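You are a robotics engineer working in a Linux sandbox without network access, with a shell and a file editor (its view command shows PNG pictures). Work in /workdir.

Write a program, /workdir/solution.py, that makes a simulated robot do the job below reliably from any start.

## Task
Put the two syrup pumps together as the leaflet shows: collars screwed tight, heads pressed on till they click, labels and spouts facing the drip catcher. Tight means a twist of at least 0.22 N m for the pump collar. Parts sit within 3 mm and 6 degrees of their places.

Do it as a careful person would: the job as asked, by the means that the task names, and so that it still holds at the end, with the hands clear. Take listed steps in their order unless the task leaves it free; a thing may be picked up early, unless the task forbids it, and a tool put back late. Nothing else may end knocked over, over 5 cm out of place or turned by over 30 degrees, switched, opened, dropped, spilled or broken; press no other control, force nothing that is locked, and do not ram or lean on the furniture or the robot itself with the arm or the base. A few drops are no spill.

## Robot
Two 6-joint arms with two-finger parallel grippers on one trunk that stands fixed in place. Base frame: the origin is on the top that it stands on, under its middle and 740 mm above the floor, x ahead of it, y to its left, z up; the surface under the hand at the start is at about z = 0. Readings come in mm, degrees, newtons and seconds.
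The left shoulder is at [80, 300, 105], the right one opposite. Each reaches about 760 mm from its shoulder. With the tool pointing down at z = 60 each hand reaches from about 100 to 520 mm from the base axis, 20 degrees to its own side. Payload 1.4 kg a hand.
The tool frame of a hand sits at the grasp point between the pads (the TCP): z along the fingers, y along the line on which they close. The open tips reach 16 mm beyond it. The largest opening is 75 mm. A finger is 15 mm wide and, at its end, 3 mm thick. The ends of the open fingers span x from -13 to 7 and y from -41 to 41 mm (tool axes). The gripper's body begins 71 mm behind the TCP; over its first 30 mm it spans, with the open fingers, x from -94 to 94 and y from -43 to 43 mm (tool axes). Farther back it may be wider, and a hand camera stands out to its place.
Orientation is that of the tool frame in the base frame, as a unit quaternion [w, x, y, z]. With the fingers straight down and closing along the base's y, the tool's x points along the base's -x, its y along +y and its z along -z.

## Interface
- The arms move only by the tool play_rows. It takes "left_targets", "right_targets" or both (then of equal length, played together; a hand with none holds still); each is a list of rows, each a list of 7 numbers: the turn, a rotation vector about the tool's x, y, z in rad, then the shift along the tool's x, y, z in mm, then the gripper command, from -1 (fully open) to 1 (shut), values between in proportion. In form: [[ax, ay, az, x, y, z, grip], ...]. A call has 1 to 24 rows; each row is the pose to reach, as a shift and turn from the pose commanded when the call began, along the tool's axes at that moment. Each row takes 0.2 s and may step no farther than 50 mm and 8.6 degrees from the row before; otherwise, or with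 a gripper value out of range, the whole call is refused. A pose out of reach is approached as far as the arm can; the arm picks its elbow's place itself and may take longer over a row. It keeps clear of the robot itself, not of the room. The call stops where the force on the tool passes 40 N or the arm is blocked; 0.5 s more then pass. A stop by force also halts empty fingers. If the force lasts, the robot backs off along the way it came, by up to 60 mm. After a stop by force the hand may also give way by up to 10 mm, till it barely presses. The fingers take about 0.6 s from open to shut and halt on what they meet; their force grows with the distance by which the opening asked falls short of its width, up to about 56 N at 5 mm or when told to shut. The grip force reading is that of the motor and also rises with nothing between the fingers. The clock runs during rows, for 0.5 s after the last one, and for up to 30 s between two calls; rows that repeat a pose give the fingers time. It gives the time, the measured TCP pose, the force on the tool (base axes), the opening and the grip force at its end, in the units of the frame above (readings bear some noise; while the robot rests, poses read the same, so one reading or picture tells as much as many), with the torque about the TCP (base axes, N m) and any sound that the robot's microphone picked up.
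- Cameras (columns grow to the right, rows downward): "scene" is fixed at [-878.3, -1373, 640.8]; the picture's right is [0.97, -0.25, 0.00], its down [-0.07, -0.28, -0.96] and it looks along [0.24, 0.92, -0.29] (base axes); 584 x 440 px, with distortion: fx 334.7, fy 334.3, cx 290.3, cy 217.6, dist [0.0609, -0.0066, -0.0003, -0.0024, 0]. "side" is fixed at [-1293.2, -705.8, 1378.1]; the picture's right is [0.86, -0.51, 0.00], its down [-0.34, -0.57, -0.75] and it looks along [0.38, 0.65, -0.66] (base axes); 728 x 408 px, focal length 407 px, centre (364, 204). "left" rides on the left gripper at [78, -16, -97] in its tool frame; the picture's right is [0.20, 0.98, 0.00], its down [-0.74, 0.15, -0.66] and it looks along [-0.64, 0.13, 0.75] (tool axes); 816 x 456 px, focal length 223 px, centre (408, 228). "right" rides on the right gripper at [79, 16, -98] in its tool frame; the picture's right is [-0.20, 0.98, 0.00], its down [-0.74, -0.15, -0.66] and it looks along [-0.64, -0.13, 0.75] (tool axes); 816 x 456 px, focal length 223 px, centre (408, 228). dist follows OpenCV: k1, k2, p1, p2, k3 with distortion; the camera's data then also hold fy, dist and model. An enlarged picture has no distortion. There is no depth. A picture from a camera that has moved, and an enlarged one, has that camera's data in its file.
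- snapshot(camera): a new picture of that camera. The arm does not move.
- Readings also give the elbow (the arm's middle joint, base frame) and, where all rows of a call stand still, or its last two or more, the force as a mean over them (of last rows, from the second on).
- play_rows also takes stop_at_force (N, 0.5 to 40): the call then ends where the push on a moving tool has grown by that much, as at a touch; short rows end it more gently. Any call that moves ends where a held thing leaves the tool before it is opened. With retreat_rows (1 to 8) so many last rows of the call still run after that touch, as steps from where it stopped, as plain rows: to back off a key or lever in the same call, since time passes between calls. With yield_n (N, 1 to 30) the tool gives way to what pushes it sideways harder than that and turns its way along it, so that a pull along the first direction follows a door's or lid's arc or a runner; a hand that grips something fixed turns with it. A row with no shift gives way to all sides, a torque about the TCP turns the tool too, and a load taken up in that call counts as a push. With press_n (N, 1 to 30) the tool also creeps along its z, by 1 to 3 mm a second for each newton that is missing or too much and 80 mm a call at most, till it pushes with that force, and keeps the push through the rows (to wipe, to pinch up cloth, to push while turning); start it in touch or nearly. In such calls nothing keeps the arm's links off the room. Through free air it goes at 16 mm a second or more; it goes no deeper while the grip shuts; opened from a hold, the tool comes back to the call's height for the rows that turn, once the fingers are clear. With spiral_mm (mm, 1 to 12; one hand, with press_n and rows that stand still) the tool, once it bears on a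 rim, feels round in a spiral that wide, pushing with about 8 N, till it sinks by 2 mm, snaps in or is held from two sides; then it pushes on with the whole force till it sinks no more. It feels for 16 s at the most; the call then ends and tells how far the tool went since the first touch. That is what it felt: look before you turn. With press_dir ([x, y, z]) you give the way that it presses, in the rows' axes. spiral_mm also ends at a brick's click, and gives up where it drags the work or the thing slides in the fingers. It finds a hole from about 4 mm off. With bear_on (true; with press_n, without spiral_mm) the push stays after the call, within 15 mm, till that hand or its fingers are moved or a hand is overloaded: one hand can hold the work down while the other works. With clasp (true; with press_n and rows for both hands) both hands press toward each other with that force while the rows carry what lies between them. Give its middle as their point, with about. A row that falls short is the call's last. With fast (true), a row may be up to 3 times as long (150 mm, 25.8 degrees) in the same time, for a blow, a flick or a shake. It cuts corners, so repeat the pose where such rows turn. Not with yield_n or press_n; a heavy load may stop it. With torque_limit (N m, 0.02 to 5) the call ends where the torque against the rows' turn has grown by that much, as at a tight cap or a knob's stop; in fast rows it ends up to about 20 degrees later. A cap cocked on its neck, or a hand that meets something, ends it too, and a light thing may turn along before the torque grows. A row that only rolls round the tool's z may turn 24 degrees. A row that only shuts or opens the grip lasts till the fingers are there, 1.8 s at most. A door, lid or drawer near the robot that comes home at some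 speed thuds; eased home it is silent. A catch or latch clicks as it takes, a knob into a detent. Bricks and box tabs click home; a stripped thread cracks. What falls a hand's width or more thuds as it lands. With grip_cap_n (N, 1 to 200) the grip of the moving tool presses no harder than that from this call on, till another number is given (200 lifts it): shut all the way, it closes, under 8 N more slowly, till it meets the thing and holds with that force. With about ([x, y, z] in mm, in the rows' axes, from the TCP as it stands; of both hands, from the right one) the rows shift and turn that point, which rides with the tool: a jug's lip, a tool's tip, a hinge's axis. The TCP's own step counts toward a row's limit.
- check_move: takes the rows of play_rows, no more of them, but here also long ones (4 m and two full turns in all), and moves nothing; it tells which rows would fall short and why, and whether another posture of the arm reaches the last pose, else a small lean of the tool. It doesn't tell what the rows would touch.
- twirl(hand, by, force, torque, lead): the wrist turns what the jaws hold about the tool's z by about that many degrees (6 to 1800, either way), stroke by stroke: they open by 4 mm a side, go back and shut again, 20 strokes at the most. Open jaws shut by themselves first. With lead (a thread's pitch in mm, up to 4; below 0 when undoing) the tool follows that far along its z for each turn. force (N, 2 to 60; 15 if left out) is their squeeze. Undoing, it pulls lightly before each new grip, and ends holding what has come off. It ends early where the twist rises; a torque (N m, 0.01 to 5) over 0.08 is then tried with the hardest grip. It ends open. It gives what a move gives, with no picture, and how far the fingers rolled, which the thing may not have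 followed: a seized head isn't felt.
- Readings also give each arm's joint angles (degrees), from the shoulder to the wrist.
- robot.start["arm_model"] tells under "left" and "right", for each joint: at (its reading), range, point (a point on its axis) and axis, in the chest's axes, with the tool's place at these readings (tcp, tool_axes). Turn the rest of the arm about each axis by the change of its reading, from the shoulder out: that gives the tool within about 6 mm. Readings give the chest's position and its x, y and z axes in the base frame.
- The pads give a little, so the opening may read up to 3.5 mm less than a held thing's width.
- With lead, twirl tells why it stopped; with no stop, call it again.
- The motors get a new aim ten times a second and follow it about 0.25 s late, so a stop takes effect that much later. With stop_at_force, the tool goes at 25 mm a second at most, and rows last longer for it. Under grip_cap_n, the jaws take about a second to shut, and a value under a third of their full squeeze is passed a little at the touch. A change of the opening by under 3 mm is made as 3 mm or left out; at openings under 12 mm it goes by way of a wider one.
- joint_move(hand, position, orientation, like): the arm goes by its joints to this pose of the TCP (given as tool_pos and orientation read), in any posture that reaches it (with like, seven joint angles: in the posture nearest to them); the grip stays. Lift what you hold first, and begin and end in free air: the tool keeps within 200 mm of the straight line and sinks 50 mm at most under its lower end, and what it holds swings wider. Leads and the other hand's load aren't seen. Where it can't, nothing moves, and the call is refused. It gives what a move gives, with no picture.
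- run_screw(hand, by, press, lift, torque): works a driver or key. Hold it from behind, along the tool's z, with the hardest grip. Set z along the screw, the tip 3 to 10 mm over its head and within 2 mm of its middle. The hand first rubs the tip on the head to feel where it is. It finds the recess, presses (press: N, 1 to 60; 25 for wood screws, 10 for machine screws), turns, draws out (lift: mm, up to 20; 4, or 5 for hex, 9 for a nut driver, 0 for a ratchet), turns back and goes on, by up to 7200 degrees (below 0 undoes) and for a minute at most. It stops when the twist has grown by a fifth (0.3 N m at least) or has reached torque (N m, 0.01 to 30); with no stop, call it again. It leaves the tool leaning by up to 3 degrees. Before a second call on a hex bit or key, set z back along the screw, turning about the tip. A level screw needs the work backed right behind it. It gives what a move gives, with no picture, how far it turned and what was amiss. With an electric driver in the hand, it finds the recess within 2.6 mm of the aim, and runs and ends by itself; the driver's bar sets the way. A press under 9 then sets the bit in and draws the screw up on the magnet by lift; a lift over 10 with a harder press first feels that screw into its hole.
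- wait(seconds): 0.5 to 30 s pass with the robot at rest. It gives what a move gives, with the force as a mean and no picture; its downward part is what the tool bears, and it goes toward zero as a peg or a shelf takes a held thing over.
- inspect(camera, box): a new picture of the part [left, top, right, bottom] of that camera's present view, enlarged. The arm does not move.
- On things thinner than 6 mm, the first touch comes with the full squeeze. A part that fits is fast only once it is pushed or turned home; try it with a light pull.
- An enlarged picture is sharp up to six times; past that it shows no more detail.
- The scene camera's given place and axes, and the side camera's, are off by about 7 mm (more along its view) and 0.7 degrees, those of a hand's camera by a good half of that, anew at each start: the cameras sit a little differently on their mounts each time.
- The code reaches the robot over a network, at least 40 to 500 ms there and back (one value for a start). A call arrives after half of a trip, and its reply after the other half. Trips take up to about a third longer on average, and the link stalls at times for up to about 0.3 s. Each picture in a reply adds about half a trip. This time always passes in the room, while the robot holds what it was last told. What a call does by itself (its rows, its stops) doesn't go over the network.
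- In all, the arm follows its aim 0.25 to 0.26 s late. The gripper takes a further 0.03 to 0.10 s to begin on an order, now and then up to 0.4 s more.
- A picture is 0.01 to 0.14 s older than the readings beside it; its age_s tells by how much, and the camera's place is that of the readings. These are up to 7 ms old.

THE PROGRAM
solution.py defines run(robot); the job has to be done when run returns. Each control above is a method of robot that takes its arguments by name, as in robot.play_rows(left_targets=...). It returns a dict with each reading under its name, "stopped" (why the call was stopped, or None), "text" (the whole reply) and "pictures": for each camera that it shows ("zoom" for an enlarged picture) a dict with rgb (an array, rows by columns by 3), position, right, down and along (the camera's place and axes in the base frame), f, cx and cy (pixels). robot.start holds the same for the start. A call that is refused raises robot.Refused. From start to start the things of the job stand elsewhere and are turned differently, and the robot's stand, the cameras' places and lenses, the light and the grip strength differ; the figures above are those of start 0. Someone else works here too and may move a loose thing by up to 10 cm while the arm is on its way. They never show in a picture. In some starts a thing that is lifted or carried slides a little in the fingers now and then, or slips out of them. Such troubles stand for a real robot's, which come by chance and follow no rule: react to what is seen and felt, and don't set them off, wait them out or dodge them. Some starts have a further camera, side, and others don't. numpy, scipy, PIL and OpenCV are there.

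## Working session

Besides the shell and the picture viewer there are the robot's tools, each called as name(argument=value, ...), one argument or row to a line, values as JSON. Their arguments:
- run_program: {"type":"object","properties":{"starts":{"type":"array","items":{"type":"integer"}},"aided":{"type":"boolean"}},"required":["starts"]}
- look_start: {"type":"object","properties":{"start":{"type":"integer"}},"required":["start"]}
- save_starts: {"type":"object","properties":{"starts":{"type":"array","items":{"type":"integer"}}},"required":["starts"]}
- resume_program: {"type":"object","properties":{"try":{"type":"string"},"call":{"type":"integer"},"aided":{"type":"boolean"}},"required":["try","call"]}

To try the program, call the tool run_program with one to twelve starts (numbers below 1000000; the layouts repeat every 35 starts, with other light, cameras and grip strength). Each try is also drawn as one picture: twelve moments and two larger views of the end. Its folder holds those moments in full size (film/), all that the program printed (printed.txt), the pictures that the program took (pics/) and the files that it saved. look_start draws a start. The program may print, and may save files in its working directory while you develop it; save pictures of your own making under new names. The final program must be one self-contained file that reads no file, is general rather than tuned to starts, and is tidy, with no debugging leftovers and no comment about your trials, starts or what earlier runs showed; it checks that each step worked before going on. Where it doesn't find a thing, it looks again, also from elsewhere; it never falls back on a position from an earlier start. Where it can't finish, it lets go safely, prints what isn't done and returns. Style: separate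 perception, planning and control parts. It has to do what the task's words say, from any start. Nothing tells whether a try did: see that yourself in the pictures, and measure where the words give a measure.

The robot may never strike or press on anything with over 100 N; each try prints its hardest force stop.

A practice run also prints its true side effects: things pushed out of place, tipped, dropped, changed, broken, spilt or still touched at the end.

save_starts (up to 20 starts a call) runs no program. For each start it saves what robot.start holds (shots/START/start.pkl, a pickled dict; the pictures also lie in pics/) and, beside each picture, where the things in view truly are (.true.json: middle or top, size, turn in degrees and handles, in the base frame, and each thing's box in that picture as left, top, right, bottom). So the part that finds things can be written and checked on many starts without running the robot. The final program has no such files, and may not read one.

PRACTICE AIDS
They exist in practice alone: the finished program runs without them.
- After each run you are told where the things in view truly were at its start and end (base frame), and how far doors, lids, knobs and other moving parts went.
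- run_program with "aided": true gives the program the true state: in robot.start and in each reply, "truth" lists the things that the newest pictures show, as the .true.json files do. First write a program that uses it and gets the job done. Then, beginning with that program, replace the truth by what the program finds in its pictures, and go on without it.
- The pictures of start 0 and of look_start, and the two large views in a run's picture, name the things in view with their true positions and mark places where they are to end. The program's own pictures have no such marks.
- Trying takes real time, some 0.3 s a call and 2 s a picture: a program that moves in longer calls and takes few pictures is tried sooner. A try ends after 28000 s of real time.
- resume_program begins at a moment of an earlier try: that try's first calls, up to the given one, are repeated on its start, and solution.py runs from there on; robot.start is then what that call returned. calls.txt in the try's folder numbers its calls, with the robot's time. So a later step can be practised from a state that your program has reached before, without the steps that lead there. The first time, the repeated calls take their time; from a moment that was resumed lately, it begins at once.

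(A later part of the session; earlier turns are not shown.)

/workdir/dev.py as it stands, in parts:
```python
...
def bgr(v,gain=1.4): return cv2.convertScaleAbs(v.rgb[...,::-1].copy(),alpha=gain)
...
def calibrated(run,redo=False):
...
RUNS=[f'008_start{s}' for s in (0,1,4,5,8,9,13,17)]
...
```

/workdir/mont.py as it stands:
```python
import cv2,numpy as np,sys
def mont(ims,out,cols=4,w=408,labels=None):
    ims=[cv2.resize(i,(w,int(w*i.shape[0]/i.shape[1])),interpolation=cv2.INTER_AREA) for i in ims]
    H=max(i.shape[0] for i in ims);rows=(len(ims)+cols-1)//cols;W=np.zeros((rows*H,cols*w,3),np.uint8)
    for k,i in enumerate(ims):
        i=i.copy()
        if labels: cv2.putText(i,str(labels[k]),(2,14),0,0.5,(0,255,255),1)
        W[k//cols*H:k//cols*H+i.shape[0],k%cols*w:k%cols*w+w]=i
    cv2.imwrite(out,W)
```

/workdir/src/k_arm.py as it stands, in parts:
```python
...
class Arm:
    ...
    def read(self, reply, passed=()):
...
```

```bash
cd /workdir && cat src/e_finding.py src/g_paths.py src/k_arm.py exp2.py devlog.py
```

```text
# ======================================================================================
# Perception: finding things by their colours
# ======================================================================================

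TABLE, GREY, WHITE, DARK, BLUE, BROWN, YELLOW = range(7)
LEVELS = np.array([4.0, 9.0, 15.0, 22.0, 30.0, 42.0, 56.0, 72.0, 95.0, 120.0])
CELL = 3.0
WORK_AREA = np.array([[-39.0, -780.0], [720.0, 840.0]])


@dataclass(frozen=True)
class Look:
    """How a kind of thing shows: its colour, the angle after which it looks alike, and its tilts at rest."""
    colour: int
    period: float
    tilts: tuple = (0,)
    least_support: float = 0.4


LOOKS = {
    "leaflet": Look(GREY, 360, least_support=0.25),
    "brown jar": Look(BROWN, 90, least_support=0.2),
    "honey jar": Look(YELLOW, 90, least_support=0.2),
    "stand": Look(GREY, 360, least_support=0.36),
    "drainer": Look(BLUE, 360, least_support=0.3),
    "catcher": Look(GREY, 180),
    "barrel": Look(WHITE, 0, (85,)),
    "plunger": Look(WHITE, 0, (0, 94)),
    "collar": Look(DARK, 0, (0, 180, 90)),
    "head": Look(DARK, 360, (0, 180, 110, -110)),
    "spring": Look(GREY, 0, (0, 90), 0.35),
}


def resting(kind, tilt=0.0, x=0.0, y=0.0, yaw=0.0):
    """The pose of a thing that lies on the table with its middle over (x, y)."""
    shape = SHAPES[kind]
    rotation = turn(2, yaw) @ turn(1 if kind == "head" else 0, tilt)
    middle = rotation @ shape.middle
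    return pose(rotation, (x - middle[0], y - middle[1], -(shape.surface @ rotation[2]).min()))


def ramp(values, low, high):
    return np.clip((values - low) / (high - low), 0, 1)


def tones(view):
    """Brightness, redness and yellowness of each pixel, on logarithmic scales."""
    red, green, blue = np.moveaxis(np.log(smoothed(view, 1) + 4), -1, 0)
    return np.stack([(red + green + blue) / 3, red - green, green - blue], -1)


def robot_mask(view):
    if "robot" not in view.cache:
        view.cache["robot"] = covered(view, [*view.own_hand(), *view.robot], 3)
    return view.cache["robot"]


def table_tone(view):
    """The typical tone of the table in a view."""
    pixels, depth = view.project(np.mgrid[0:440:8, -430:430:8, 0:1].reshape(3, -1).T.astype(float))
    column, row = np.round(pixels[view.inside(pixels, depth)]).astype(int).T
    free = ~robot_mask(view)[row, column]
    samples = tones(view)[row[free], column[free]] if free.sum() > 50 else tones(view)[::4, ::4].reshape(-1, 3)
    warm = samples[(np.abs(samples[:, 1] - 0.23) < 0.14) & (np.abs(samples[:, 2] - 0.37) < 0.14)]
    return np.median(warm if len(warm) > len(samples) / 5 else samples, 0)


def colour_shares(view):
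    """How far each pixel has each of the colours, judged against the table's tone."""
    bright, red, yellow = np.moveaxis(tones(view) - table_tone(view), -1, 0)
    blue = ramp(-red, 0.19, 0.25)
    grey = ramp(-0.55 * red - 0.83 * yellow, 0.05, 0.15) * (1 - blue)
    return np.stack([1 - ramp(np.hypot(red, yellow), 0.06, 0.14), grey, grey * ramp(bright, -0.5, 0.1),
                     grey * ramp(-bright, -0.45, 0.1), blue,
                     ramp(red, 0.12, 0.25) * ramp(-red, -0.9, -0.7) * ramp(-yellow, -0.9, -0.65),
                     ramp(yellow, 0.5, 0.8) * ramp(-red, -0.6, -0.4)], -1).astype(np.float32)


class Evidence:
    """The colours that several views agree on, at each cell and level over a part of the table."""

    def __init__(self, views, hidden=(), area=WORK_AREA):
        self.corner, self.size = area[0], ((area[1] - area[0]) / CELL).astype(int)
        cells = np.moveaxis(np.indices(self.size), 0, -1) * CELL + self.corner
        sums = np.zeros((len(LEVELS), *self.size, 8), np.float32)
        for view in views:
            free = np.float32(~(robot_mask(view) | covered(view, hidden, 2)))[..., None]
            shares = np.concatenate([colour_shares(view) * free, free], -1)
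            slant = np.hypot(norm(cells - view.eye[:2]), view.eye[2])
            ahead = (cells - view.eye[:2]) @ view.camera[:2, 2] + (40 - view.eye[2]) * view.camera[2, 2] > 60
            weight = np.float32(ahead * np.minimum(1, 400 / slant) ** 3 * np.minimum(1, view.eye[2] / slant / 0.6))
            lens = np.array([[view.focal, 0, view.centre[0]], [0, view.focal, view.centre[1]], [0, 0, 1]])
            for level, total in zip(LEVELS, sums):
                plane = np.column_stack([(0, CELL, 0), (CELL, 0, 0), np.append(self.corner, level) - view.eye])
                total += weight[..., None] * cv2.warpPerspective(
                    shares, lens @ view.camera[:3, :3].T @ plane, tuple(map(int, self.size[::-1])),
                    flags=cv2.INTER_LINEAR | cv2.WARP_INVERSE_MAP)
        self.seen = sums[..., 7]
        self.shares = np.moveaxis(sums[..., :7] / (self.seen[..., None] + 0.02), -1, 0)

    def _sample(self, volume, cells, offsets):
        """Values of a volume at offsets (x, y in mm and a level's number) from each cell."""
        where = np.clip(cells[:, None] + np.round(offsets[:, :2] / CELL).astype(int), 0, self.size - 1)
        return volume[offsets[:, 2].astype(int), where[..., 0], where[..., 1]]

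    def candidates(self, kind, tilt, count, lift=0.0):
        """The best places, as (score, pose), where the kind's colour fills its form and stops around it."""
        look, body = LOOKS[kind], Body(SHAPES[kind], moved(resting(kind, tilt), (0, 0, lift)))
        inner, outer = template(kind, tilt, lift)
        volume = self.shares[look.colour] ** 2
        stride = max(int(body.shape.radius / 45), 1)
        core = inner[np.argmin(norm(inner[:, :2]) + 0.01 * inner[:, 2])]
        reach = int(norm(core[:2]) / CELL) + 1
        likely = ndimage.maximum_filter(volume[int(core[2])], 2 * reach + 1) > 0.12
        cells = np.argwhere(likely[::stride, ::stride]) * stride
        period = look.period or (360 if tilt % 180 else 1)
        found = []
        for yaw in np.arange(0, period, np.clip(500 / body.shape.radius, 4, 15)):
            spin = turn(2, yaw).T
            filled = self._sample(volume, cells, inner[::6] @ spin).mean(1)
            best = np.argsort(-filled)[:1500]
            score = (self._sample(volume, cells[best], inner @ spin).mean(1)
                     - self._sample(volume, cells[best], outer @ spin).mean(1))
            found += [(score[k], *cells[best[k]] * CELL + self.corner, yaw) for k in np.argsort(-score)[:300]]
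        found, chosen = np.array(sorted(found, reverse=True)).reshape(-1, 4), []
        while len(found) and len(chosen) < count and found[0, 0] > 0.08:
            score, x, y, yaw = found[0]
            chosen.append((score, moved(resting(kind, tilt, x, y, yaw), (0, 0, lift))))
            found = found[(norm(found[:, 1:3] - (x, y)) > 0.6 * body.shape.radius)
                          | (np.abs(wrap(found[:, 3] - yaw, period)) > 50)]
        return chosen

    def clutter(self, known):
        """A body that encloses all that is neither bare table nor one of the known bodies."""
        cells = np.moveaxis(np.indices(self.size), 0, -1) * CELL + self.corner
        explained = np.zeros(self.size, np.uint8)
        for body in known:
            for skin in body.shape.skins:
                outline = np.round((apply(body.pose, skin)[:, :2] - self.corner) / CELL).astype(np.int32)
                cv2.fillConvexPoly(explained, cv2.convexHull(np.ascontiguousarray(outline[:, ::-1])), 1)
        filled = np.logical_and.accumulate(self.shares[TABLE, :7] < 0.25) & ~ndimage.binary_dilation(explained, iterations=4)
        filled = ndimage.binary_opening(filled, np.ones((1, 4, 4)))[:, ::2, ::2]
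        heights = np.where(filled, LEVELS[:7, None, None] + 5, -1).max(0)
        return Body(Relief(heights, 2 * CELL), shift(*cells[0, 0]))


class Relief(Shape):
    """A shape given by its height over each cell of a grid."""

    def __init__(self, heights, step):
        levels = np.arange(0, 96, step)
        self.heights, self.step = heights, step
        self.grid = np.float32((ndimage.distance_transform_edt(levels > heights[..., None]) - 0.5) * step)
        self.low, self.high = np.zeros(3), (np.array(self.grid.shape) - 1) * step


@lru_cache(maxsize=None)
def template(kind, tilt, lift):
    """Offsets (x, y, level's number) that lie within a resting thing, and just around it."""
    shape, frame = SHAPES[kind], moved(resting(kind, tilt), (0, 0, lift))
    ticks = np.linspace(-1, 1, 81) * (shape.radius + 12)
    offsets = np.stack(np.meshgrid(ticks, ticks, np.arange(len(LEVELS)), indexing="ij"), -1).reshape(-1, 3)
    points = apply(inverse(frame), np.column_stack([offsets[:, :2], LEVELS[offsets[:, 2].astype(int)]]))
    distance = np.min([solid.distance(points) for solid in shape.solids], 0)
    inside = distance < (1.0 if kind in ("leaflet", "spring") else -0.5)
    levels = np.unique(offsets[inside, 2])
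    footprint = np.repeat(distance.reshape(-1, len(LEVELS)).min(1), len(LEVELS))
    around = (footprint > 4) & (footprint < 12) & np.isin(offsets[:, 2], levels[:3])
    if kind == "plunger":
        inside &= points[:, 2] > 24
        around = (distance > 3) & (distance < 8) & (points[:, 2] > 24)
    pick = np.random.default_rng(0).choice
    return offsets[pick(np.flatnonzero(inside), 120)], offsets[pick(np.flatnonzero(around), 120)]
# ======================================================================================
# Planning: clearance and paths
# ======================================================================================

CRUISE_HEIGHT, PATH_MARGIN = 155.0, 18.0


@lru_cache(maxsize=None)
def hand_points(opening):
    """Points that cover the hand, in the tool frame, and the room to leave around each."""
    fingers = np.vstack([apply(body.pose, FINGER.solids[0].surface(9.0)) for body in finger_bodies(np.eye(4), opening)])
    tips = np.vstack([apply(body.pose, FINGER.solids[0].surface(4.0)) for body in finger_bodies(np.eye(4), opening)])
    points = np.vstack([tips[tips[:, 2] > -2], fingers[fingers[:, 2] <= -2], PALM.surface[::4], HAND_CAMERA.surface[::6]])
    return points, np.clip(-points[:, 2] / 20 - 1, 0, 5)


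@dataclass
class Space:
    """Where one arm may move, with its jaws at some opening and perhaps a load (posed in the tool frame)."""
    model: ArmModel
    obstacles: list
    opening: float
    load: Body = None
    floor: float = 0.0
    keep_level: bool = False

    def postures(self, tools):
        """Joint readings for the tool poses; NaN where the arm can't take them with some reserve."""
        joints = self.model.motor_angles(tools)
        return np.where((joint_margin(joints) > 1.5)[..., None] & (joints[..., 2:3] > 24), joints, np.nan)

    def _parts(self, joints):
        """The hand with its load, and the links, each as points per posture and the room they need."""
        points, room = hand_points(round(self.opening))
        if self.load:
            carried = apply(self.load.pose, self.load.shape.surface[::3])
            points, room = np.vstack([points, carried]), np.concatenate([room, np.zeros(len(carried))])
        tools, pivots = self.model.tool(joints), arm_frames(self.model.hand, joints)[0]
        links = [(pivots[:, k] + (pivots[:, k + 1] - pivots[:, k]) * share, LINK_RADII[k - 1])
                 for k, shares in ((1, (0.6, 0.8, 1.0)), (2, (0.2, 0.4, 0.6, 0.8)), (3, (0, 0.5, 1))) for share in shares]
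        return [(points @ tools[:, :3, :3].transpose(0, 2, 1) + tools[:, None, :3, 3], room),
                (np.stack([link[0] for link in links], 1), np.array([link[1] for link in links]))]

    def survey(self, joints, enough=25.0):
        """For postures (N, 6): the least distance to anything, up to enough, and the lowest height."""
        parts = self._parts(joints)
        lowest = np.min([(points[..., 2] - room).min(1) for points, room in parts], 0)
        least = np.minimum(lowest - self.floor, enough)
        for points, room in parts:
            low, high = points.min(1) - room.max() - enough, points.max(1) + room.max() + enough
            for body in self.obstacles:
                body_low, body_high = body.bounds
                rows = np.flatnonzero(((low < body_high) & (high > body_low)).all(1))
                reach = (room + enough)[:, None]
                row, column = np.nonzero(((points[rows] > body_low - reach) & (points[rows] < body_high + reach)).all(-1))
                if len(row):
                    np.minimum.at(least, rows[row], body.distance(points[rows[row], column]) - room[column])
        return least, lowest

    def clearance(self, joints, enough=25.0):
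        """Least distance to anything for postures of any batch shape; -99 where there is no posture."""
        valid = np.isfinite(joints).all(-1)
        least = np.full(valid.shape, -99.0)
        if valid.any():
            least[valid] = self.survey(joints[valid], enough)[0]
        return least

    def _levelled(self, joints, first_tool):
        """The postures changed so that the load stays as upright as it is at the first tool pose."""
        tools = self.model.tool(joints)
        leaning = tools[:, :3, :3] @ first_tool[2, :3]
        righting = unit(np.cross(leaning, UP)) * np.arccos(np.clip(leaning[:, 2:], -1, 1))
        fade = np.clip(np.arange(len(joints))[::-1] / 3, 0, 1)[:, None]
        return self.model.motor_angles(pose(Rotation.from_rotvec(righting * fade).as_matrix() @ tools[:, :3, :3],
                                            tools[:, :3, 3]))

    def _through(self, corners):
        legs = [np.linspace(a, b, int((np.abs(b - a) * (1, 1, 1, 0.6, 0.5, 0.4)).max() / 2.2) + 2)[1:]
                for a, b in zip(corners[:-1], corners[1:])]
        path = np.vstack([corners[0], *legs])
        return self._levelled(path, self.model.tool(corners[0])) if self.keep_level else path

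    def _passable(self, path, margin, height):
        """Whether a path keeps the margin and the height, as far as its two ends allow."""
        if joint_margin(path[1:-1]).min(initial=9) < 0.5 or np.abs(np.diff(path, axis=0)).max() > 25:
            return False
        least, lowest = self.survey(path)
        travel = np.concatenate([[0], np.cumsum(norm(np.diff(self.model.tool(path)[:, :3, 3], axis=0)))])
        ends = ((0, travel), (-1, travel[-1] - travel))
        needed = np.min([np.minimum(least[end] - 1 + 0.12 * gone, margin) for end, gone in ends], 0)
        high = np.min([np.minimum(lowest[end] - 30 + 0.6 * gone, height) for end, gone in ends], 0)
        return bool((least >= needed).all() and (lowest >= high).all())

    def route(self, start, goal):
        """Postures that lead clear of everything from start to goal, or None."""
        for margin, height, tries in ((PATH_MARGIN, CRUISE_HEIGHT, 40), (PATH_MARGIN / 2, 0.0, 120)):
            for attempt in range(tries):
                corners = np.array([start, goal]) if attempt == 0 else self._detour(start, goal, attempt)
                path = self._through(corners)
                if self._passable(path, margin, height):
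                    return path
        return None

    @staticmethod
    def _detour(start, goal, attempt):
        """Corners of a way that rises between start and goal, wilder with each attempt."""
        vias = start + (goal - start) * np.sort(RANDOM.uniform(0, 0.3, (2, 1)) + [[0], [0.7]], 0)
        vias[:, 1] -= min(6 * attempt, RANDOM.uniform(15, 50))
        vias += RANDOM.normal(size=(2, 6)) * min(max(attempt - 5, 0) * 0.7, 18) * (0.6, 0.5, 1, 1, 0.7, 1)
        return np.vstack([start, np.clip(vias, JOINT_LOW + (4, 4, 25, 4, 20, 4), JOINT_HIGH - (4, 4, 4, 4, 20, 4)), goal])
# ======================================================================================
# Control: moving an arm and taking pictures
# ======================================================================================


class Setback(Exception):
    """A step didn't go as planned; the text says how."""


class Arm:
    """One arm: its latest readings, and motions given as true poses of the tool."""

    def __init__(self, robot, model):
        self.robot, self.model, self.hand = robot, model, model.hand
        self.grip, self.play, self.joints = -1.0, 0.0, None
        self.read(robot.start)

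    def read(self, reply, passed=()):
        w, x, y, z = reply[f"{self.hand}_orientation"]
        self.reading = pose(Rotation.from_quat([x, y, z, w]).as_matrix(), reply[f"{self.hand}_tool_pos"])
        before, self.joints = self.joints, joint_angles(self.hand, self.reading)
        if not np.isfinite(self.joints).all():
            self.joints = np.delete(reply[f"{self.hand}_joint angles"], 2)
        if before is not None:
            for swing in np.diff([before[0], *passed, self.joints[0]]):
                self.play = float(np.clip(self.play - swing / 0.12, -1, 1))
        self.opening, self.force = reply[f"{self.hand}_opening"], np.array(reply[f"{self.hand}_wrist_force"])
        self.torque, self.reply = np.array(reply[f"{self.hand}_wrist_torque"]), reply

    @property
    def tool(self):
        return self.model.tool(self.joints, self.play)

    def bodies(self):
        return arm_bodies(self.hand, self.joints, self.tool, self.opening)

    def _call(self, readings, **options):
        """Plays one call toward tool poses as the motors read them; returns why it stopped, if it did."""
        steps = inverse(self.reading) @ readings
        rows = np.column_stack([np.radians(rotation_vector(steps[:, :3, :3])), steps[:, :3, 3],
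                                np.full(len(steps), self.grip)])
        reply = self.robot.play_rows(**{f"{self.hand}_targets": rows.tolist()}, **options)
        swings = joint_angles(self.hand, readings)[:, 0]
        self.read(reply, [] if reply["stopped"] else swings[np.abs(swings - swings[-1]) > 0.5])
        return reply["stopped"]

    def follow(self, path, step=36.0, **options):
        """Moves through postures in rows of at most step mm; returns why it stopped, if it did."""
        ahead = tool_pose(self.hand, np.asarray(path))
        while True:
            poses = np.concatenate([self.reading[None], ahead])
            gaps = difference(poses[1:], poses[:-1])
            effort = np.concatenate([[0], np.cumsum(np.maximum(norm(gaps[:, :3]) / 7.8, norm(gaps[:, 3:]) / step) + 1e-6)])
            marks = np.linspace(0, effort[-1], int(effort[-1]) + 2)[1:]
            index = np.clip(np.searchsorted(effort, marks[:23]) - 1, 0, len(gaps) - 1)
            rows = [blend(poses[k], poses[k + 1], (mark - effort[k]) / (effort[k + 1] - effort[k]))
                    for k, mark in zip(index, marks)]
            stopped = self._call(np.array(rows + rows[-1:]), **options)
            if stopped or len(marks) <= 23:
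                return stopped
            ahead = ahead[index[-1]:]

    def line(self, tool, step=20.0, **options):
        """Moves the tool straight to a pose; returns why it stopped, if it did."""
        path = self.model.motor_angles(blend(self.tool, tool, np.linspace(0, 1, 7)[1:]), self.play)
        if not np.isfinite(path).all():
            raise Setback(f"the {self.hand} arm can't reach the pose")
        return self.follow(path, step, **options)

    def view(self, box=None):
        """A picture of the hand camera: the whole of it, or a box enlarged."""
        if box is None:
            picture = self.robot.snapshot(camera=self.hand)["pictures"][self.hand]
        else:
            picture = self.robot.inspect(camera=self.hand, box=[int(side) for side in box])["pictures"]["zoom"]
        axes = np.column_stack([picture["right"], picture["down"], picture["along"]])
        camera = pose(Rotation.from_matrix(axes).as_matrix(), picture["position"])
        joints = joint_angles(self.hand, camera @ inverse(CAMERA_MOUNT[self.hand]))
        return View(self.hand, np.ascontiguousarray(picture["rgb"], np.uint8), picture["f"],
                    np.array([picture["cx"], picture["cy"]]) - 0.5, joints, self.play, self.opening,
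                    self.model.camera(joints, self.play), self.model.mount())
SURVEY=np.array([[20,-25,127,35,37,86],[16,-9,110,59,50,110],[-6,23,29,79,112,111],[-81,3,98,76,48,109],[-54,-20,87,77,101,-101],[3,-11,109,79,133,-101],[53,-2,94,75,134,-96],[19,-11,112,73,135,-102]],float)
PARK=np.array([-50,-35,70,60,90,0.])
def run(robot):
    R=Logged(robot);cal=Calibration();arms={h:Arm(R,cal.models[h]) for h in HANDS};out=[]
    unknown=Body(Shape([box((420,900),span(900),(0,285))]),shift())
    try:
        for h,a in arms.items(): a.line(pose(turn(1,-25)@TOOL_DOWN,(340,300*SIDE[h],235)),30)
        for h,a in arms.items():
            for k,q in enumerate([*SURVEY,PARK]):
                sp=Space(a.model,[unknown]+ROBOT_BASE+arms[OTHER[h]].bodies(),75,floor=155)
                t=_tm.time();p=sp.route(a.joints,q)
                if p is None: print('no route',h,k);continue
                st=a.follow(p,45);print(h,k,len(p),'%.1fs'%(_tm.time()-t),st,a.joints-q)
                if k<len(SURVEY):
                    v=a.view();out.append((R.n-1,h,v.focal,v.centre,v.joints,v.play,arms[OTHER[h]].joints))
    finally:
        R.save();_pk.dump(out,open('survey.pkl','wb'))

# ---------------------------------------------------------------- dev only
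import pickle as _pk, time as _tm, traceback as _tb
class Logged:
    def __init__(s,robot):
        s._r=robot;s.start=robot.start;s.Refused=robot.Refused;s.log=[];s.n=0;s._rec('start',{},robot.start)
    def _rec(s,name,kw,r):
        d={k:v for k,v in r.items() if k!='pictures'};d['pictures']={}
        for c,p in r.get('pictures',{}).items():
            d['pictures'][c]={k:v for k,v in p.items() if k!='rgb'}
            cv2.imwrite(f'im{s.n:04d}{c}.png',p['rgb'][...,::-1])
        s.log.append((s.n,name,kw,d));s.n+=1
    def __getattr__(s,name):
        def call(**kw):
            r=getattr(s._r,name)(**kw);s._rec(name,kw,r);return r
        return call
    def save(s): _pk.dump(s.log,open('log.pkl','wb'))
np.set_printoptions(precision=1,suppress=True,linewidth=170)
```

```bash
cd /workdir && cat dev.py t.py; ls pics runs shots/0 runs/008_start0 | head -120
```

```text
import glob,pickle,sys,os,time,json
for _f in sorted(glob.glob('/workdir/src/[a-z]_*.py')): exec(compile(open(_f).read(),_f,'exec'))
np.set_printoptions(precision=2,suppress=True,linewidth=170)
from mont import mont
def unquat(q): return Rotation.from_quat([q[1],q[2],q[3],q[0]]).as_matrix()
def old_views(run):
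    L=pickle.load(open(f'runs/{run}/log.pkl','rb'));V=[];play={h:0 for h in HANDS};last={h:0.4 for h in HANDS}
    for e in L:
        if e['kind']=='play':
            h=e['hand'];q=e['r'][h+'_joint angles'][0];play[h]=np.clip(play[h]-(q-last[h])/0.1,-1,1);last[h]=q;continue
        h=e['hand'];p=list(e['r']['pics'].values())[0]
        T=pose(Rotation.from_matrix(np.c_[p['right'],p['down'],p['along']]).as_matrix(),p['position'])
        v=View(h,cv2.imread(f"runs/{run}/im{e['n']:04d}.png")[...,::-1].copy(),p['f'],np.array([p['cx'],p['cy']])-0.5,joint_angles(h,T@inverse(CAMERA_MOUNT[h])),play[h],75.,T)
        v.n=e['n'];v.kind=e['kind'];V.append(v)
    return V
def cal_views(run):
    D,M=pickle.load(open(f'pics/cal_{run}.pkl','rb'));V=[]
    for d in D:
        v=View(d['hand'],d['rgb'],d['focal'],d['centre'],d['joints'],d['play'],75.,d['camera']);v.mount=ArmModel(v.hand,M[v.hand]).mount();v.n=d['n'];v.kind=d['kind'];v.good=d['good'];V.append(v)
    return V
def truth0(run):
    L=pickle.load(open(f'runs/{run}/log.pkl','rb'));out={}
    for e in L:
        for t in e['r'].get('truth',[]): out[(t['name'],tuple(t['centre']))]=t
    return list(out.values())
def rectify(v,O,ex,ey,xr,yr,s=8,grid=10,gain=1.6):
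    X,Y=np.meshgrid(np.arange(xr[0],xr[1],1/s),np.arange(yr[1],yr[0],-1/s));P=np.array(O)+X[...,None]*ex+Y[...,None]*ey
    uv,_=v.project(P);im=cv2.convertScaleAbs(cv2.remap(v.rgb,uv.astype('f4'),None,cv2.INTER_CUBIC)[...,::-1].copy(),alpha=gain)
    for x in range(int(np.ceil(xr[0]/grid))*grid,int(xr[1]),grid):
        for y in range(int(np.ceil(yr[0]/grid))*grid,int(yr[1])+1,grid): cv2.circle(im,(int((x-xr[0])*s),int((yr[1]-y)*s)),1,(0,255,0) if x and y else (0,0,255),-1)
    return im
def best_views(V,X,n=6,rad=0,key=None):
    c=[]
    for v in V:
        uv,d=v.project(np.array(X,float));r=rad*v.focal/max(d,1)
        if v.kind=='zoom' and v.good and v.inside(uv,d,r+2): c.append((key(v) if key else -v.focal/d,v))
    return [v for _,v in sorted(c,key=lambda a:a[0])[:n]]
def draw(im,v,body,col=(0,255,0),others=(),sp=1,rad=0):
    eye=v.camera[:3,3];P,_=body.shape.edges(apply(inverse(body.pose),eye),sp);P=apply(body.pose,P)
    h=body.hides(P,eye,-0.35)
    for o in others: h|=o.hides(P,eye,0)
    uv,d=v.project(P[~h])
    for u in uv[v.inside(uv,d)]:
        if rad: cv2.circle(im,(int(round(u[0])),int(round(u[1]))),rad,col,-1)
        else: im[int(round(u[1])),int(round(u[0]))]=col
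    return im
def bgr(v,gain=1.4): return cv2.convertScaleAbs(v.rgb[...,::-1].copy(),alpha=gain)
KIND={'syrup stand':'stand','drip catcher':'catcher','brown sugar jar':'brown jar','honey jar':'honey jar','pump barrel':'barrel','pump spring':'spring','pump plunger':'plunger','pump collar':'collar','pump head':'head','parts drainer':'drainer'}
def truth_body(t):
    k=KIND.get(t['name'])
    if k is None: return None,None
    S=SHAPES[k];R=turn(2,t['yaw'])@turn(0,t['tilt'])
    return k,Body(S,pose(R,np.array(t['centre'])-R@S.middle))
def crop(im,v,b,pad=1.15,size=300):
    uv,d=v.project(apply(b.pose,b.shape.surface));lo,hi=uv.min(0),uv.max(0);c=(lo+hi)/2;r=max((hi-lo).max()/2*pad,12)
    s=size/2/r;Mx=np.array([[s,0,size/2-c[0]*s],[0,s,size/2-c[1]*s]]);return Mx
def overlay(v,b,others=(),size=300,gain=1.5,pad=1.15):
    Mx=crop(None,v,b,pad,size);im=cv2.warpAffine(bgr(v,gain),Mx,(size,size),flags=cv2.INTER_CUBIC)
    P,px,_,_=visible_edges(v,b,others,250)
    for u in px@Mx[:,:2].T+Mx[:,2]:
        if 0<=u[0]<size-1 and 0<=u[1]<size-1: im[int(round(u[1])),int(round(u[0]))]=(0,255,0)
    return im
def survey_views(run):
    V=[]
    for n,h,f,c,q,play,qo in pickle.load(open(f'runs/{run}/survey.pkl','rb')):
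        m=ArmModel(h);v=View(h,cv2.imread(f'runs/{run}/im{n:04d}{h}.png')[...,::-1].copy(),f,c,q,play,75.,m.camera(q,play),m.mount());v.qo=qo;V.append(v)
    return V
def calibrated(run,redo=False):
    V=survey_views(run);p=f'pics/cal_{run}.pkl'
    if redo or not os.path.exists(p):
        c=Calibration();t=time.time()
        for v in V: c.add(v)
        r=c.solve();print(run,'miss %.2f'%r,len(c.pairs),sum(len(x[2]) for x in c.pairs),'%.1fs'%(time.time()-t));pickle.dump(([v.camera for v in V],{h:c.models[h].values for h in HANDS}),open(p,'wb'))
    C,M=pickle.load(open(p,'rb'));M={h:ArmModel(h,M[h]) for h in HANDS}
    for v,c in zip(V,C):
        v.camera=c;v.mount=M[v.hand].mount();o=OTHER[v.hand]
        v.robot=ROBOT_BASE+link_bodies(v.hand,v.joints)+arm_bodies(o,v.qo,M[o].tool(v.qo),75)
    return V,M
def truths(run):
    out=[]
    for _,_,_,r in pickle.load(open(f'runs/{run}/log.pkl','rb')):
        for t in r.get('truth',[]):
            if not any(t['name']==o['name'] and norm(np.subtract(t['centre'],o['centre']))<5 for o in out): out.append(t)
    return out
RUNS=[f'008_start{s}' for s in (0,1,4,5,8,9,13,17)]
def aligned_truth(run):
    p=f'pics/al_{run}.pkl'
    if not os.path.exists(p):
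        V,M=calibrated(run);B=[truth_body(t) for t in truths(run)];B=[(k,b) for k,b in B if k];a=[];c=[]
        for k,b in B:
            if k in('collar','head','catcher'):
                f=fit_pose(b,freedom([.3,.3,2],[8,8,2]),V);a.append(b.middle);c.append(apply(f.pose,b.shape.middle))
        a,c=np.array(a),np.array(c);a0,c0=a.mean(0),c.mean(0);u,w=(a-a0)[:,:2],(c-c0)[:,:2]
        R=turn(2,np.degrees(np.arctan2((u[:,0]*w[:,1]-u[:,1]*w[:,0]).sum(),(u*w).sum())));G=pose(R,c0-R@a0);print(run,'rigid residual',np.abs(apply(G,a)-c).max(0))
        pickle.dump((G,[(k,G@b.pose) for k,b in B]),open(p,'wb'))
    G,L=pickle.load(open(p,'rb'));return G,[(k,Body(SHAPES[k],T)) for k,T in L]
exec(open('dev.py').read())
for run in RUNS[int(sys.argv[1]):int(sys.argv[2])]:
    V,M=calibrated(run);G,B=aligned_truth(run);t=time.time();E=Evidence(V);print(run,'%.1fs'%(time.time()-t))
    for k,l in LOOKS.items():
        t=time.time();C=E.candidates(k,l.tilts[0],5,8 if k=='plunger' else 0);s='%-9s %.1fs'%(k,time.time()-t)
        for sc,T in C:
            b=Body(SHAPES[k],T);d=min([norm((o.middle-b.middle)[:2]) for kk,o in B if kk==k],default=999)
            f=fit_pose(b,freedom([.3,.3,5],[4,4,2]),sorted(V,key=lambda v:norm(v.eye-b.middle))[:9],most=100)
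            s+=' | %.2f %.2f %s'%(sc,f.support,'OK%.0f'%d if d<15 else '(%d,%d)'%tuple(b.middle[:2]))
        print(s)
pics:
a.png
al_008_start0.pkl
al_008_start1.pkl
al_008_start13.pkl
al_008_start17.pkl
al_008_start4.pkl
al_008_start5.pkl
al_008_start8.pkl
al_008_start9.pkl
b.png
ba_007_start1.pkl
ba_007_start6.pkl
cal_007_start1.pkl
cal_007_start6.pkl
cal_008_start0.pkl
cal_008_start1.pkl
cal_008_start13.pkl
cal_008_start17.pkl
cal_008_start4.pkl
cal_008_start5.pkl
cal_008_start8.pkl
cal_008_start9.pkl
fits.pkl
free_007_start1.pkl
free_007_start6.pkl
m0.png
m1.png
mask_left.png
mask_right.png
tracks_007_start1.pkl
tracks_007_start6.pkl

runs:
002_start1
003_start1
004_start1
005_start1
006_start1
006_start6
007_start1
007_start6
008_start0
008_start1
008_start13
008_start17
008_start4
008_start5
008_start8
008_start9

runs/008_start0:
calls.txt
film
film.png
im0000left.png
im0000right.png
im0000scene.png
im0000side.png
im0004left.png
im0006left.png
im0008left.png
im0010left.png
im0013left.png
im0015left.png
im0017left.png
im0019left.png
im0023right.png
im0025right.png
im0027right.png
im0029right.png
im0032right.png
im0034right.png
im0036right.png
im0038right.png
log.pkl
pics
printed.txt
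solution.py
survey.pkl

shots/0:
pics
start.pkl
```

View /workdir/runs/008_start0/film.png

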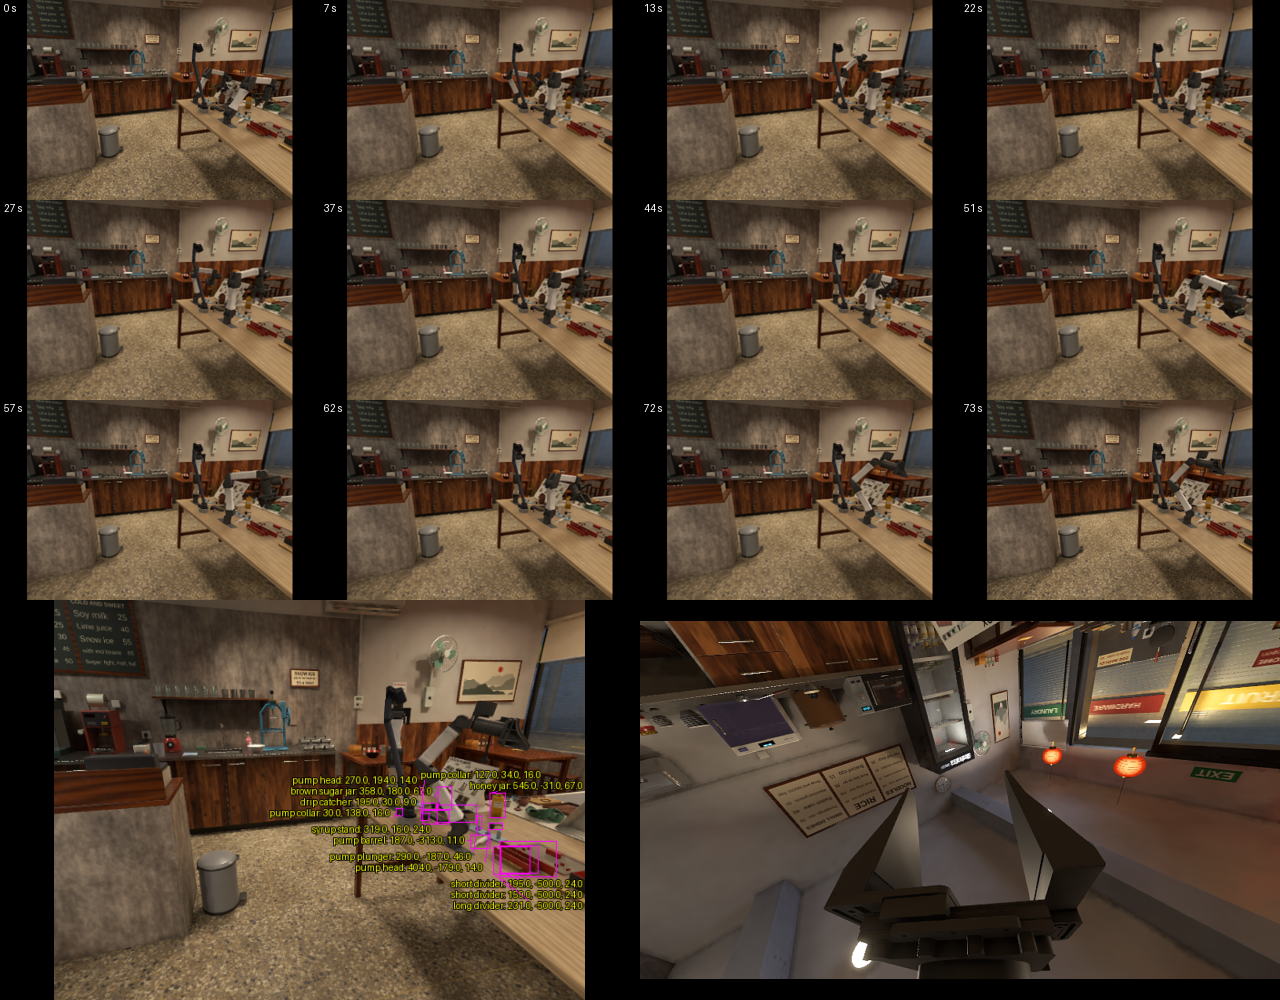

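```bash
cd /workdir && cat mont.py summ.py; python3 summ.py 0 2>&1 | head -60
```

```text
import cv2,numpy as np,sys
def mont(ims,out,cols=4,w=408,labels=None):
    ims=[cv2.resize(i,(w,int(w*i.shape[0]/i.shape[1])),interpolation=cv2.INTER_AREA) for i in ims]
    H=max(i.shape[0] for i in ims);rows=(len(ims)+cols-1)//cols;W=np.zeros((rows*H,cols*w,3),np.uint8)
    for k,i in enumerate(ims):
        i=i.copy()
        if labels: cv2.putText(i,str(labels[k]),(2,14),0,0.5,(0,255,255),1)
        W[k//cols*H:k//cols*H+i.shape[0],k%cols*w:k%cols*w+w]=i
    cv2.imwrite(out,W)
import json,glob,sys
for s in sorted(int(x.split('/')[1]) for x in glob.glob('shots/*')):
    t=json.load(open(f'shots/{s}/pics/000_left.true.json'))['things']
    print('==',s)
    print('; '.join(f"{x['name'].replace('pump ','')} {[int(v) for v in x['centre']]} y{int(x['yaw'])}"+(f" t{x['tilt']}" if x['tilt'] else '') for x in t))
== 0
syrup stand [319, 16, 24] y-95; drip catcher [195, 30, 9] y-90; brown sugar jar [358, 180, 67] y85; barrel [145, 167, 11] y-90 t85; spring [339, 267, 15] y7; honey jar [545, -31, 67] y-38; barrel [187, -313, 11] y109 t85; plunger [290, -187, 46] y-83; collar [30, 138, 16] y128; head [270, 194, 14] y-111; collar [127, 34, 16] y-169; head [404, -179, 14] y84; leaflet [532, 250, 133] y-89; parts drainer [294, -215, 24] y-83; parts drainer [235, 313, 24] y-84; rice box cover [363, -500, 18] y-90
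== 1
syrup stand [500, -159, 24] y9; drip catcher [287, -76, 9] y170; brown sugar jar [173, 96, 67] y-126; barrel [347, 237, 14] y91 t88; spring [364, 24, 15] y170; plunger [307, 218, 46] y-85; honey jar [483, -324, 67] y110; barrel [188, -190, 11] y-50 t85; spring [370, -222, 15] y-3; collar [402, 312, 16] y72; head [205, 360, 14] y173; collar [366, -309, 16] y-176; head [399, 115, 14] y40; parts drainer [295, -270, 24] y-90; parts drainer [305, 246, 24] y-85; leaflet [561, 181, 133] y-86
== 2
syrup stand [380, -29, 24] y-87; drip catcher [112, -49, 9] y-87; brown sugar jar [407, 130, 67] y164; barrel [278, 212, 14] y-61 t88; plunger [320, 198, 46] y-92; honey jar [503, -178, 67] y-176; barrel [208, -223, 14] y-95 t88; spring [339, -199, 15] y175; plunger [262, -271, 46] y-84; collar [434, 325, 16] y-74; head [271, 31, 14] y167; collar [626, -171, 16] y7; head [423, -320, 14] y70; parts drainer [321, 226, 24] y-92; parts drainer [264, -299, 24] y-84; leaflet [598, 156, 133] y-88
== 3
syrup stand [376, -27, 24] y-92; drip catcher [177, 72, 9] y178; brown sugar jar [164, 210, 67] y-69; barrel [376, 260, 11] y-21 t85; honey jar [543, -102, 67] y-50; barrel [125, -129, 11] y166 t85; collar [424, 123, 16] y-90; head [182, 334, 14] y121; collar [453, -173, 16] y172; head [183, -246, 14] y-93; parts drainer [310, -259, 24] y-85; parts drainer [295, 230, 24] y-90; leaflet [604, 180, 133] y-90; rice box cover [413, -550, 18] y-90; long divider [281, -550, 24] y-90; short divider [245, -550, 24] y-90
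== 4
syrup stand [395, 391, 24] y-102; drip catcher [262, 420, 9] y-88; brown sugar jar [448, 537, 67] y93; barrel [144, 504, 11] y30 t85; spring [437, 649, 15] y-42; plunger [363, 590, 46] y-90; honey jar [570, 303, 67] y114; barrel [113, 2, 11] y-38 t85; plunger [306, 162, 46] y-91; collar [225, 691, 16] y-104; head [292, 733, 14] y-12; collar [485, 69, 16] y72; head [181, 207, 14] y-9; lacquer rice box [375, -435, 25] y-90; rice box cover [413, -150, 18] y-90; long divider [281, -150, 24] y-90
== 5
syrup stand [371, 226, 24] y3; drip catcher [140, 137, 9] y-159; brown sugar jar [152, 406, 67] y-76; barrel [233, 306, 11] y-7 t85; plunger [295, 402, 46] y-90; honey jar [431, -92, 67] y-11; barrel [514, 30, 11] y88 t85; spring [355, -31, 15] y-150; plunger [295, -42, 46] y-90; collar [452, 468, 16] y87; head [162, 256, 14] y-1; collar [638, 10, 16] y83; head [144, -72, 14] y41; rice box cover [413, -350, 18] y-90; long divider [281, -350, 24] y-90; short divider [245, -350, 24] y-90
== 6
syrup stand [370, -20, 24] y-88; drip catcher [178, 14, 9] y-173; brown sugar jar [383, 164, 67] y-115; barrel [150, 139, 11] y27 t85; spring [364, 313, 15] y-163; honey jar [415, -239, 67] y6; barrel [174, -273, 11] y174 t85; spring [429, -141, 15] y38; plunger [299, -221, 46] y-92; collar [415, 307, 16] y-85; head [183, 258, 14] y-91; collar [406, -328, 16] y56; head [136, -133, 14] y-135; parts drainer [299, -248, 24] y-92; parts drainer [295, 230, 24] y-90; long divider [281, -550, 24] y-90
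== 7
syrup stand [318, 121, 24] y3; drip catcher [147, 103, 9] y-108; brown sugar jar [424, 516, 67] y58; barrel [410, 394, 11] y-151 t85; spring [467, 129, 15] y-90; plunger [295, 352, 46] y-90; honey jar [374, -17, 67] y62; barrel [610, -75, 11] y-82 t85; spring [211, -114, 15] y162; plunger [283, -114, 46] y-94; collar [145, 320, 16] y12; head [175, 515, 14] y-1; collar [494, -217, 16] y145; head [257, -6, 14] y-23; rice box cover [413, -400, 18] y-90; parts drainer [295, 380, 24] y-90
== 8
syrup stand [391, 204, 24] y-96; drip catcher [234, 172, 9] y70; brown sugar jar [389, 465, 67] y-141; barrel [175, 494, 19] y118 t93; spring [378, 379, 15] y140; plunger [225, 411, 46] y-75; honey jar [492, 2, 67] y104; barrel [341, -139, 15] y-45 t80; spring [410, 45, 15] y-160; collar [394, 563, 16] y-20; head [472, 501, 14] y-11; collar [545, -148, 16] y92; head [116, 33, 14] y116; rice box cover [413, -350, 18] y-90; parts drainer [218, 438, 24] y-75; long divider [281, -350, 24] y-90
== 9
syrup stand [408, 6, 24] y-90; drip catcher [202, -86, 9] y-1; brown sugar jar [374, 172, 67] y90; barrel [217, 44, 11] y82 t85; spring [94, 170, 15] y150; honey jar [562, -174, 67] y170; barrel [192, -258, 11] y-77 t85; spring [508, -398, 15] y-87; plunger [332, -250, 46] y-103; collar [238, 402, 16] y123; head [387, 316, 14] y109; collar [472, -225, 16] y-137; head [199, -169, 14] y-123; parts drainer [326, -278, 24] y-103; parts drainer [285, 240, 24] y-88; leaflet [608, 176, 133] y-90
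== 10
syrup stand [368, 78, 24] y-87; drip catcher [134, 101, 9] y34; brown sugar jar [459, 264, 67] y-101; barrel [340, 317, 15] y-82 t80; plunger [284, 279, 46] y-88; honey jar [397, -90, 67] y12; barrel [452, -223, 11] y-28 t85; spring [459, -95, 15] y-30; collar [341, 461, 16] y-162; head [122, 404, 14] y162; collar [588, -116, 16] y105; head [136, -58, 14] y-131; parts drainer [282, 307, 24] y-88; rice box cover [413, -450, 18] y-90; parts drainer [281, -187, 24] y-91; leaflet [606, 300, 133] y-91
== 11
syrup stand [369, 181, 24] y11; drip catcher [155, 141, 9] y2; brown sugar jar [139, 435, 67] y150; barrel [449, 542, 11] y-145 t85; plunger [310, 443, 46] y-91; honey jar [529, -146, 67] y69; barrel [572, -5, 11] y-106 t85; spring [431, -138, 15] y-73; collar [390, 521, 16] y106; head [190, 256, 14] y66; collar [144, -42, 16] y95; head [145, 57, 14] y172; rice box cover [413, -350, 18] y-90; long divider [281, -350, 24] y-90; short divider [245, -350, 24] y-90; divider stand [245, -350, 9] y-90
== 12
syrup stand [370, 101, 24] y-91; drip catcher [182, 93, 9] y-17; brown sugar jar [322, 333, 67] y-142; barrel [368, 484, 11] y75 t85; honey jar [113, -51, 67] y-162; barrel [439, -143, 11] y5 t85; plunger [242, -60, 46] y-91; collar [364, 407, 16] y-94; head [378, 230, 14] y81; collar [550, -269, 16] y48; head [117, -163, 14] y117; leaflet [551, 237, 133] y-90; rice box cover [363, -450, 18] y-90; parts drainer [213, 299, 24] y-92; long divider [231, -450, 24] y-90; short divider [195, -450, 24] y-90
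== 13
syrup stand [416, 0, 24] y-90; drip catcher [250, 5, 9] y-105; brown sugar jar [417, 343, 67] y-171; barrel [350, 195, 15] y-133 t80; spring [351, 116, 15] y133; plunger [295, 202, 46] y-90; honey jar [468, -199, 67] y-9; barrel [517, -339, 17] y22 t78; spring [374, -159, 15] y102; plunger [258, -247, 46] y-79; collar [73, 139, 16] y172; head [190, 163, 14] y-104; collar [387, -300, 16] y109; head [267, -385, 22] y61; parts drainer [295, 230, 24] y-90; parts drainer [263, -275, 24] y-79
== 14
syrup stand [403, 154, 24] y-98; drip catcher [266, 165, 9] y-87; brown sugar jar [172, 374, 67] y78; barrel [260, 446, 20] y-135 t94; spring [411, 345, 15] y71; plunger [295, 352, 46] y-90; honey jar [426, -82, 67] y-37; barrel [585, -134, 11] y-153 t85; spring [463, -13, 15] y-94; plunger [310, -99, 46] y-83; collar [428, 420, 16] y-16; head [174, 81, 14] y1; collar [109, -147, 16] y78; head [179, -10, 14] y-12; rice box cover [413, -400, 18] y-90; parts drainer [295, 380, 24] y-90
== 15
syrup stand [411, 4, 24] y-92; drip catcher [146, -89, 9] y71; brown sugar jar [395, 384, 67] y-173; barrel [393, 222, 11] y-107 t85; spring [412, 130, 15] y-178; honey jar [578, -128, 67] y-111; barrel [305, -122, 11] y-90 t85; spring [466, -185, 15] y-135; plunger [270, -260, 46] y-88; collar [442, 300, 16] y97; head [263, -7, 14] y147; collar [450, -320, 16] y180; head [416, -166, 14] y-176; parts drainer [271, -288, 24] y-88; parts drainer [229, 204, 24] y-117; leaflet [608, 170, 133] y-91
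== 16
syrup stand [416, 307, 24] y-93; drip catcher [235, 249, 9] y-24; brown sugar jar [140, 433, 67] y132; barrel [112, 567, 11] y111 t85; plunger [295, 502, 46] y-90; honey jar [602, 160, 67] y144; barrel [509, -11, 11] y135 t85; plunger [269, 70, 46] y-77; collar [425, 520, 16] y17; head [434, 622, 14] y173; collar [395, 139, 16] y169; head [133, 127, 14] y-63; rice box cover [413, -250, 18] y-90; long divider [281, -250, 24] y-90; parts drainer [295, 530, 24] y-90; short divider [245, -250, 24] y-90
== 17
syrup stand [400, 190, 24] y90; drip catcher [198, 171, 9] y15; brown sugar jar [419, 338, 67] y-117; barrel [372, 427, 11] y-98 t85; spring [463, 486, 15] y-22; plunger [207, 347, 46] y-65; honey jar [151, -116, 67] y-22; barrel [148, -6, 11] y-134 t85; spring [443, -150, 15] y-23; plunger [277, -40, 46] y-89; collar [316, 352, 16] y-53; head [320, 517, 14] y88; collar [603, 28, 16] y110; head [520, -66, 14] y175; rice box cover [413, -350, 18] y-90; long divider [281, -350, 24] y-90
== 18
syrup stand [391, 107, 24] y-97; drip catcher [218, 70, 9] y40; brown sugar jar [576, -17, 67] y-158; barrel [418, 402, 11] y36 t85; spring [281, 500, 15] y-117; plunger [295, 302, 46] y-90; honey jar [402, -63, 67] y-69; barrel [175, -369, 19] y-175 t93; spring [557, -80, 15] y121; collar [190, 243, 16] y-62; head [167, 350, 14] y4; collar [316, -148, 16] y-140; head [292, -237, 14] y43; parts drainer [295, 330, 24] y-90; rice box cover [413, -450, 18] y-90; leaflet [592, 266, 133] y-89
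== 19
syrup stand [405, 106, 24] y-94; drip catcher [107, 68, 9] y102; brown sugar jar [205, 378, 67] y-157; barrel [286, 498, 11] y142 t90; spring [404, 280, 15] y-121; plunger [295, 302, 46] y-90; honey jar [377, -77, 67] y2; barrel [590, -56, 11] y179 t85; spring [357, -221, 15] y111; plunger [248, -70, 46] y-89; collar [448, 423, 16] y-47; collar [275, 59, 16] y48; head [288, 147, 14] y171; parts drainer [295, 330, 24] y-90; rice box cover [413, -450, 18] y-90; leaflet [604, 280, 133] y-90
```

```bash
cd /workdir && cat > t.py <<'E'
exec(open('dev.py').read())
V,M=calibrated(RUNS[0])
mont([bgr(v,1.3) for v in V[:8]+V[8:12]],'pics/a.png',3,640)
E
python3 t.py; ls runs/00[2-6]*/ | head -80
```

```text
runs/002_start1/:
pics

runs/003_start1/:
calls.txt
film
film.png
pics
printed.txt
solution.py

runs/004_start1/:
calls.txt
film
film.png
pics
printed.txt
solution.py

runs/005_start1/:
calls.txt
film
film.png
pics
printed.txt
solution.py

runs/006_start1/:
calls.txt
film
film.png
log.pkl
pics
printed.txt
solution.py

runs/006_start6/:
calls.txt
film
film.png
log.pkl
pics
printed.txt
solution.py
```

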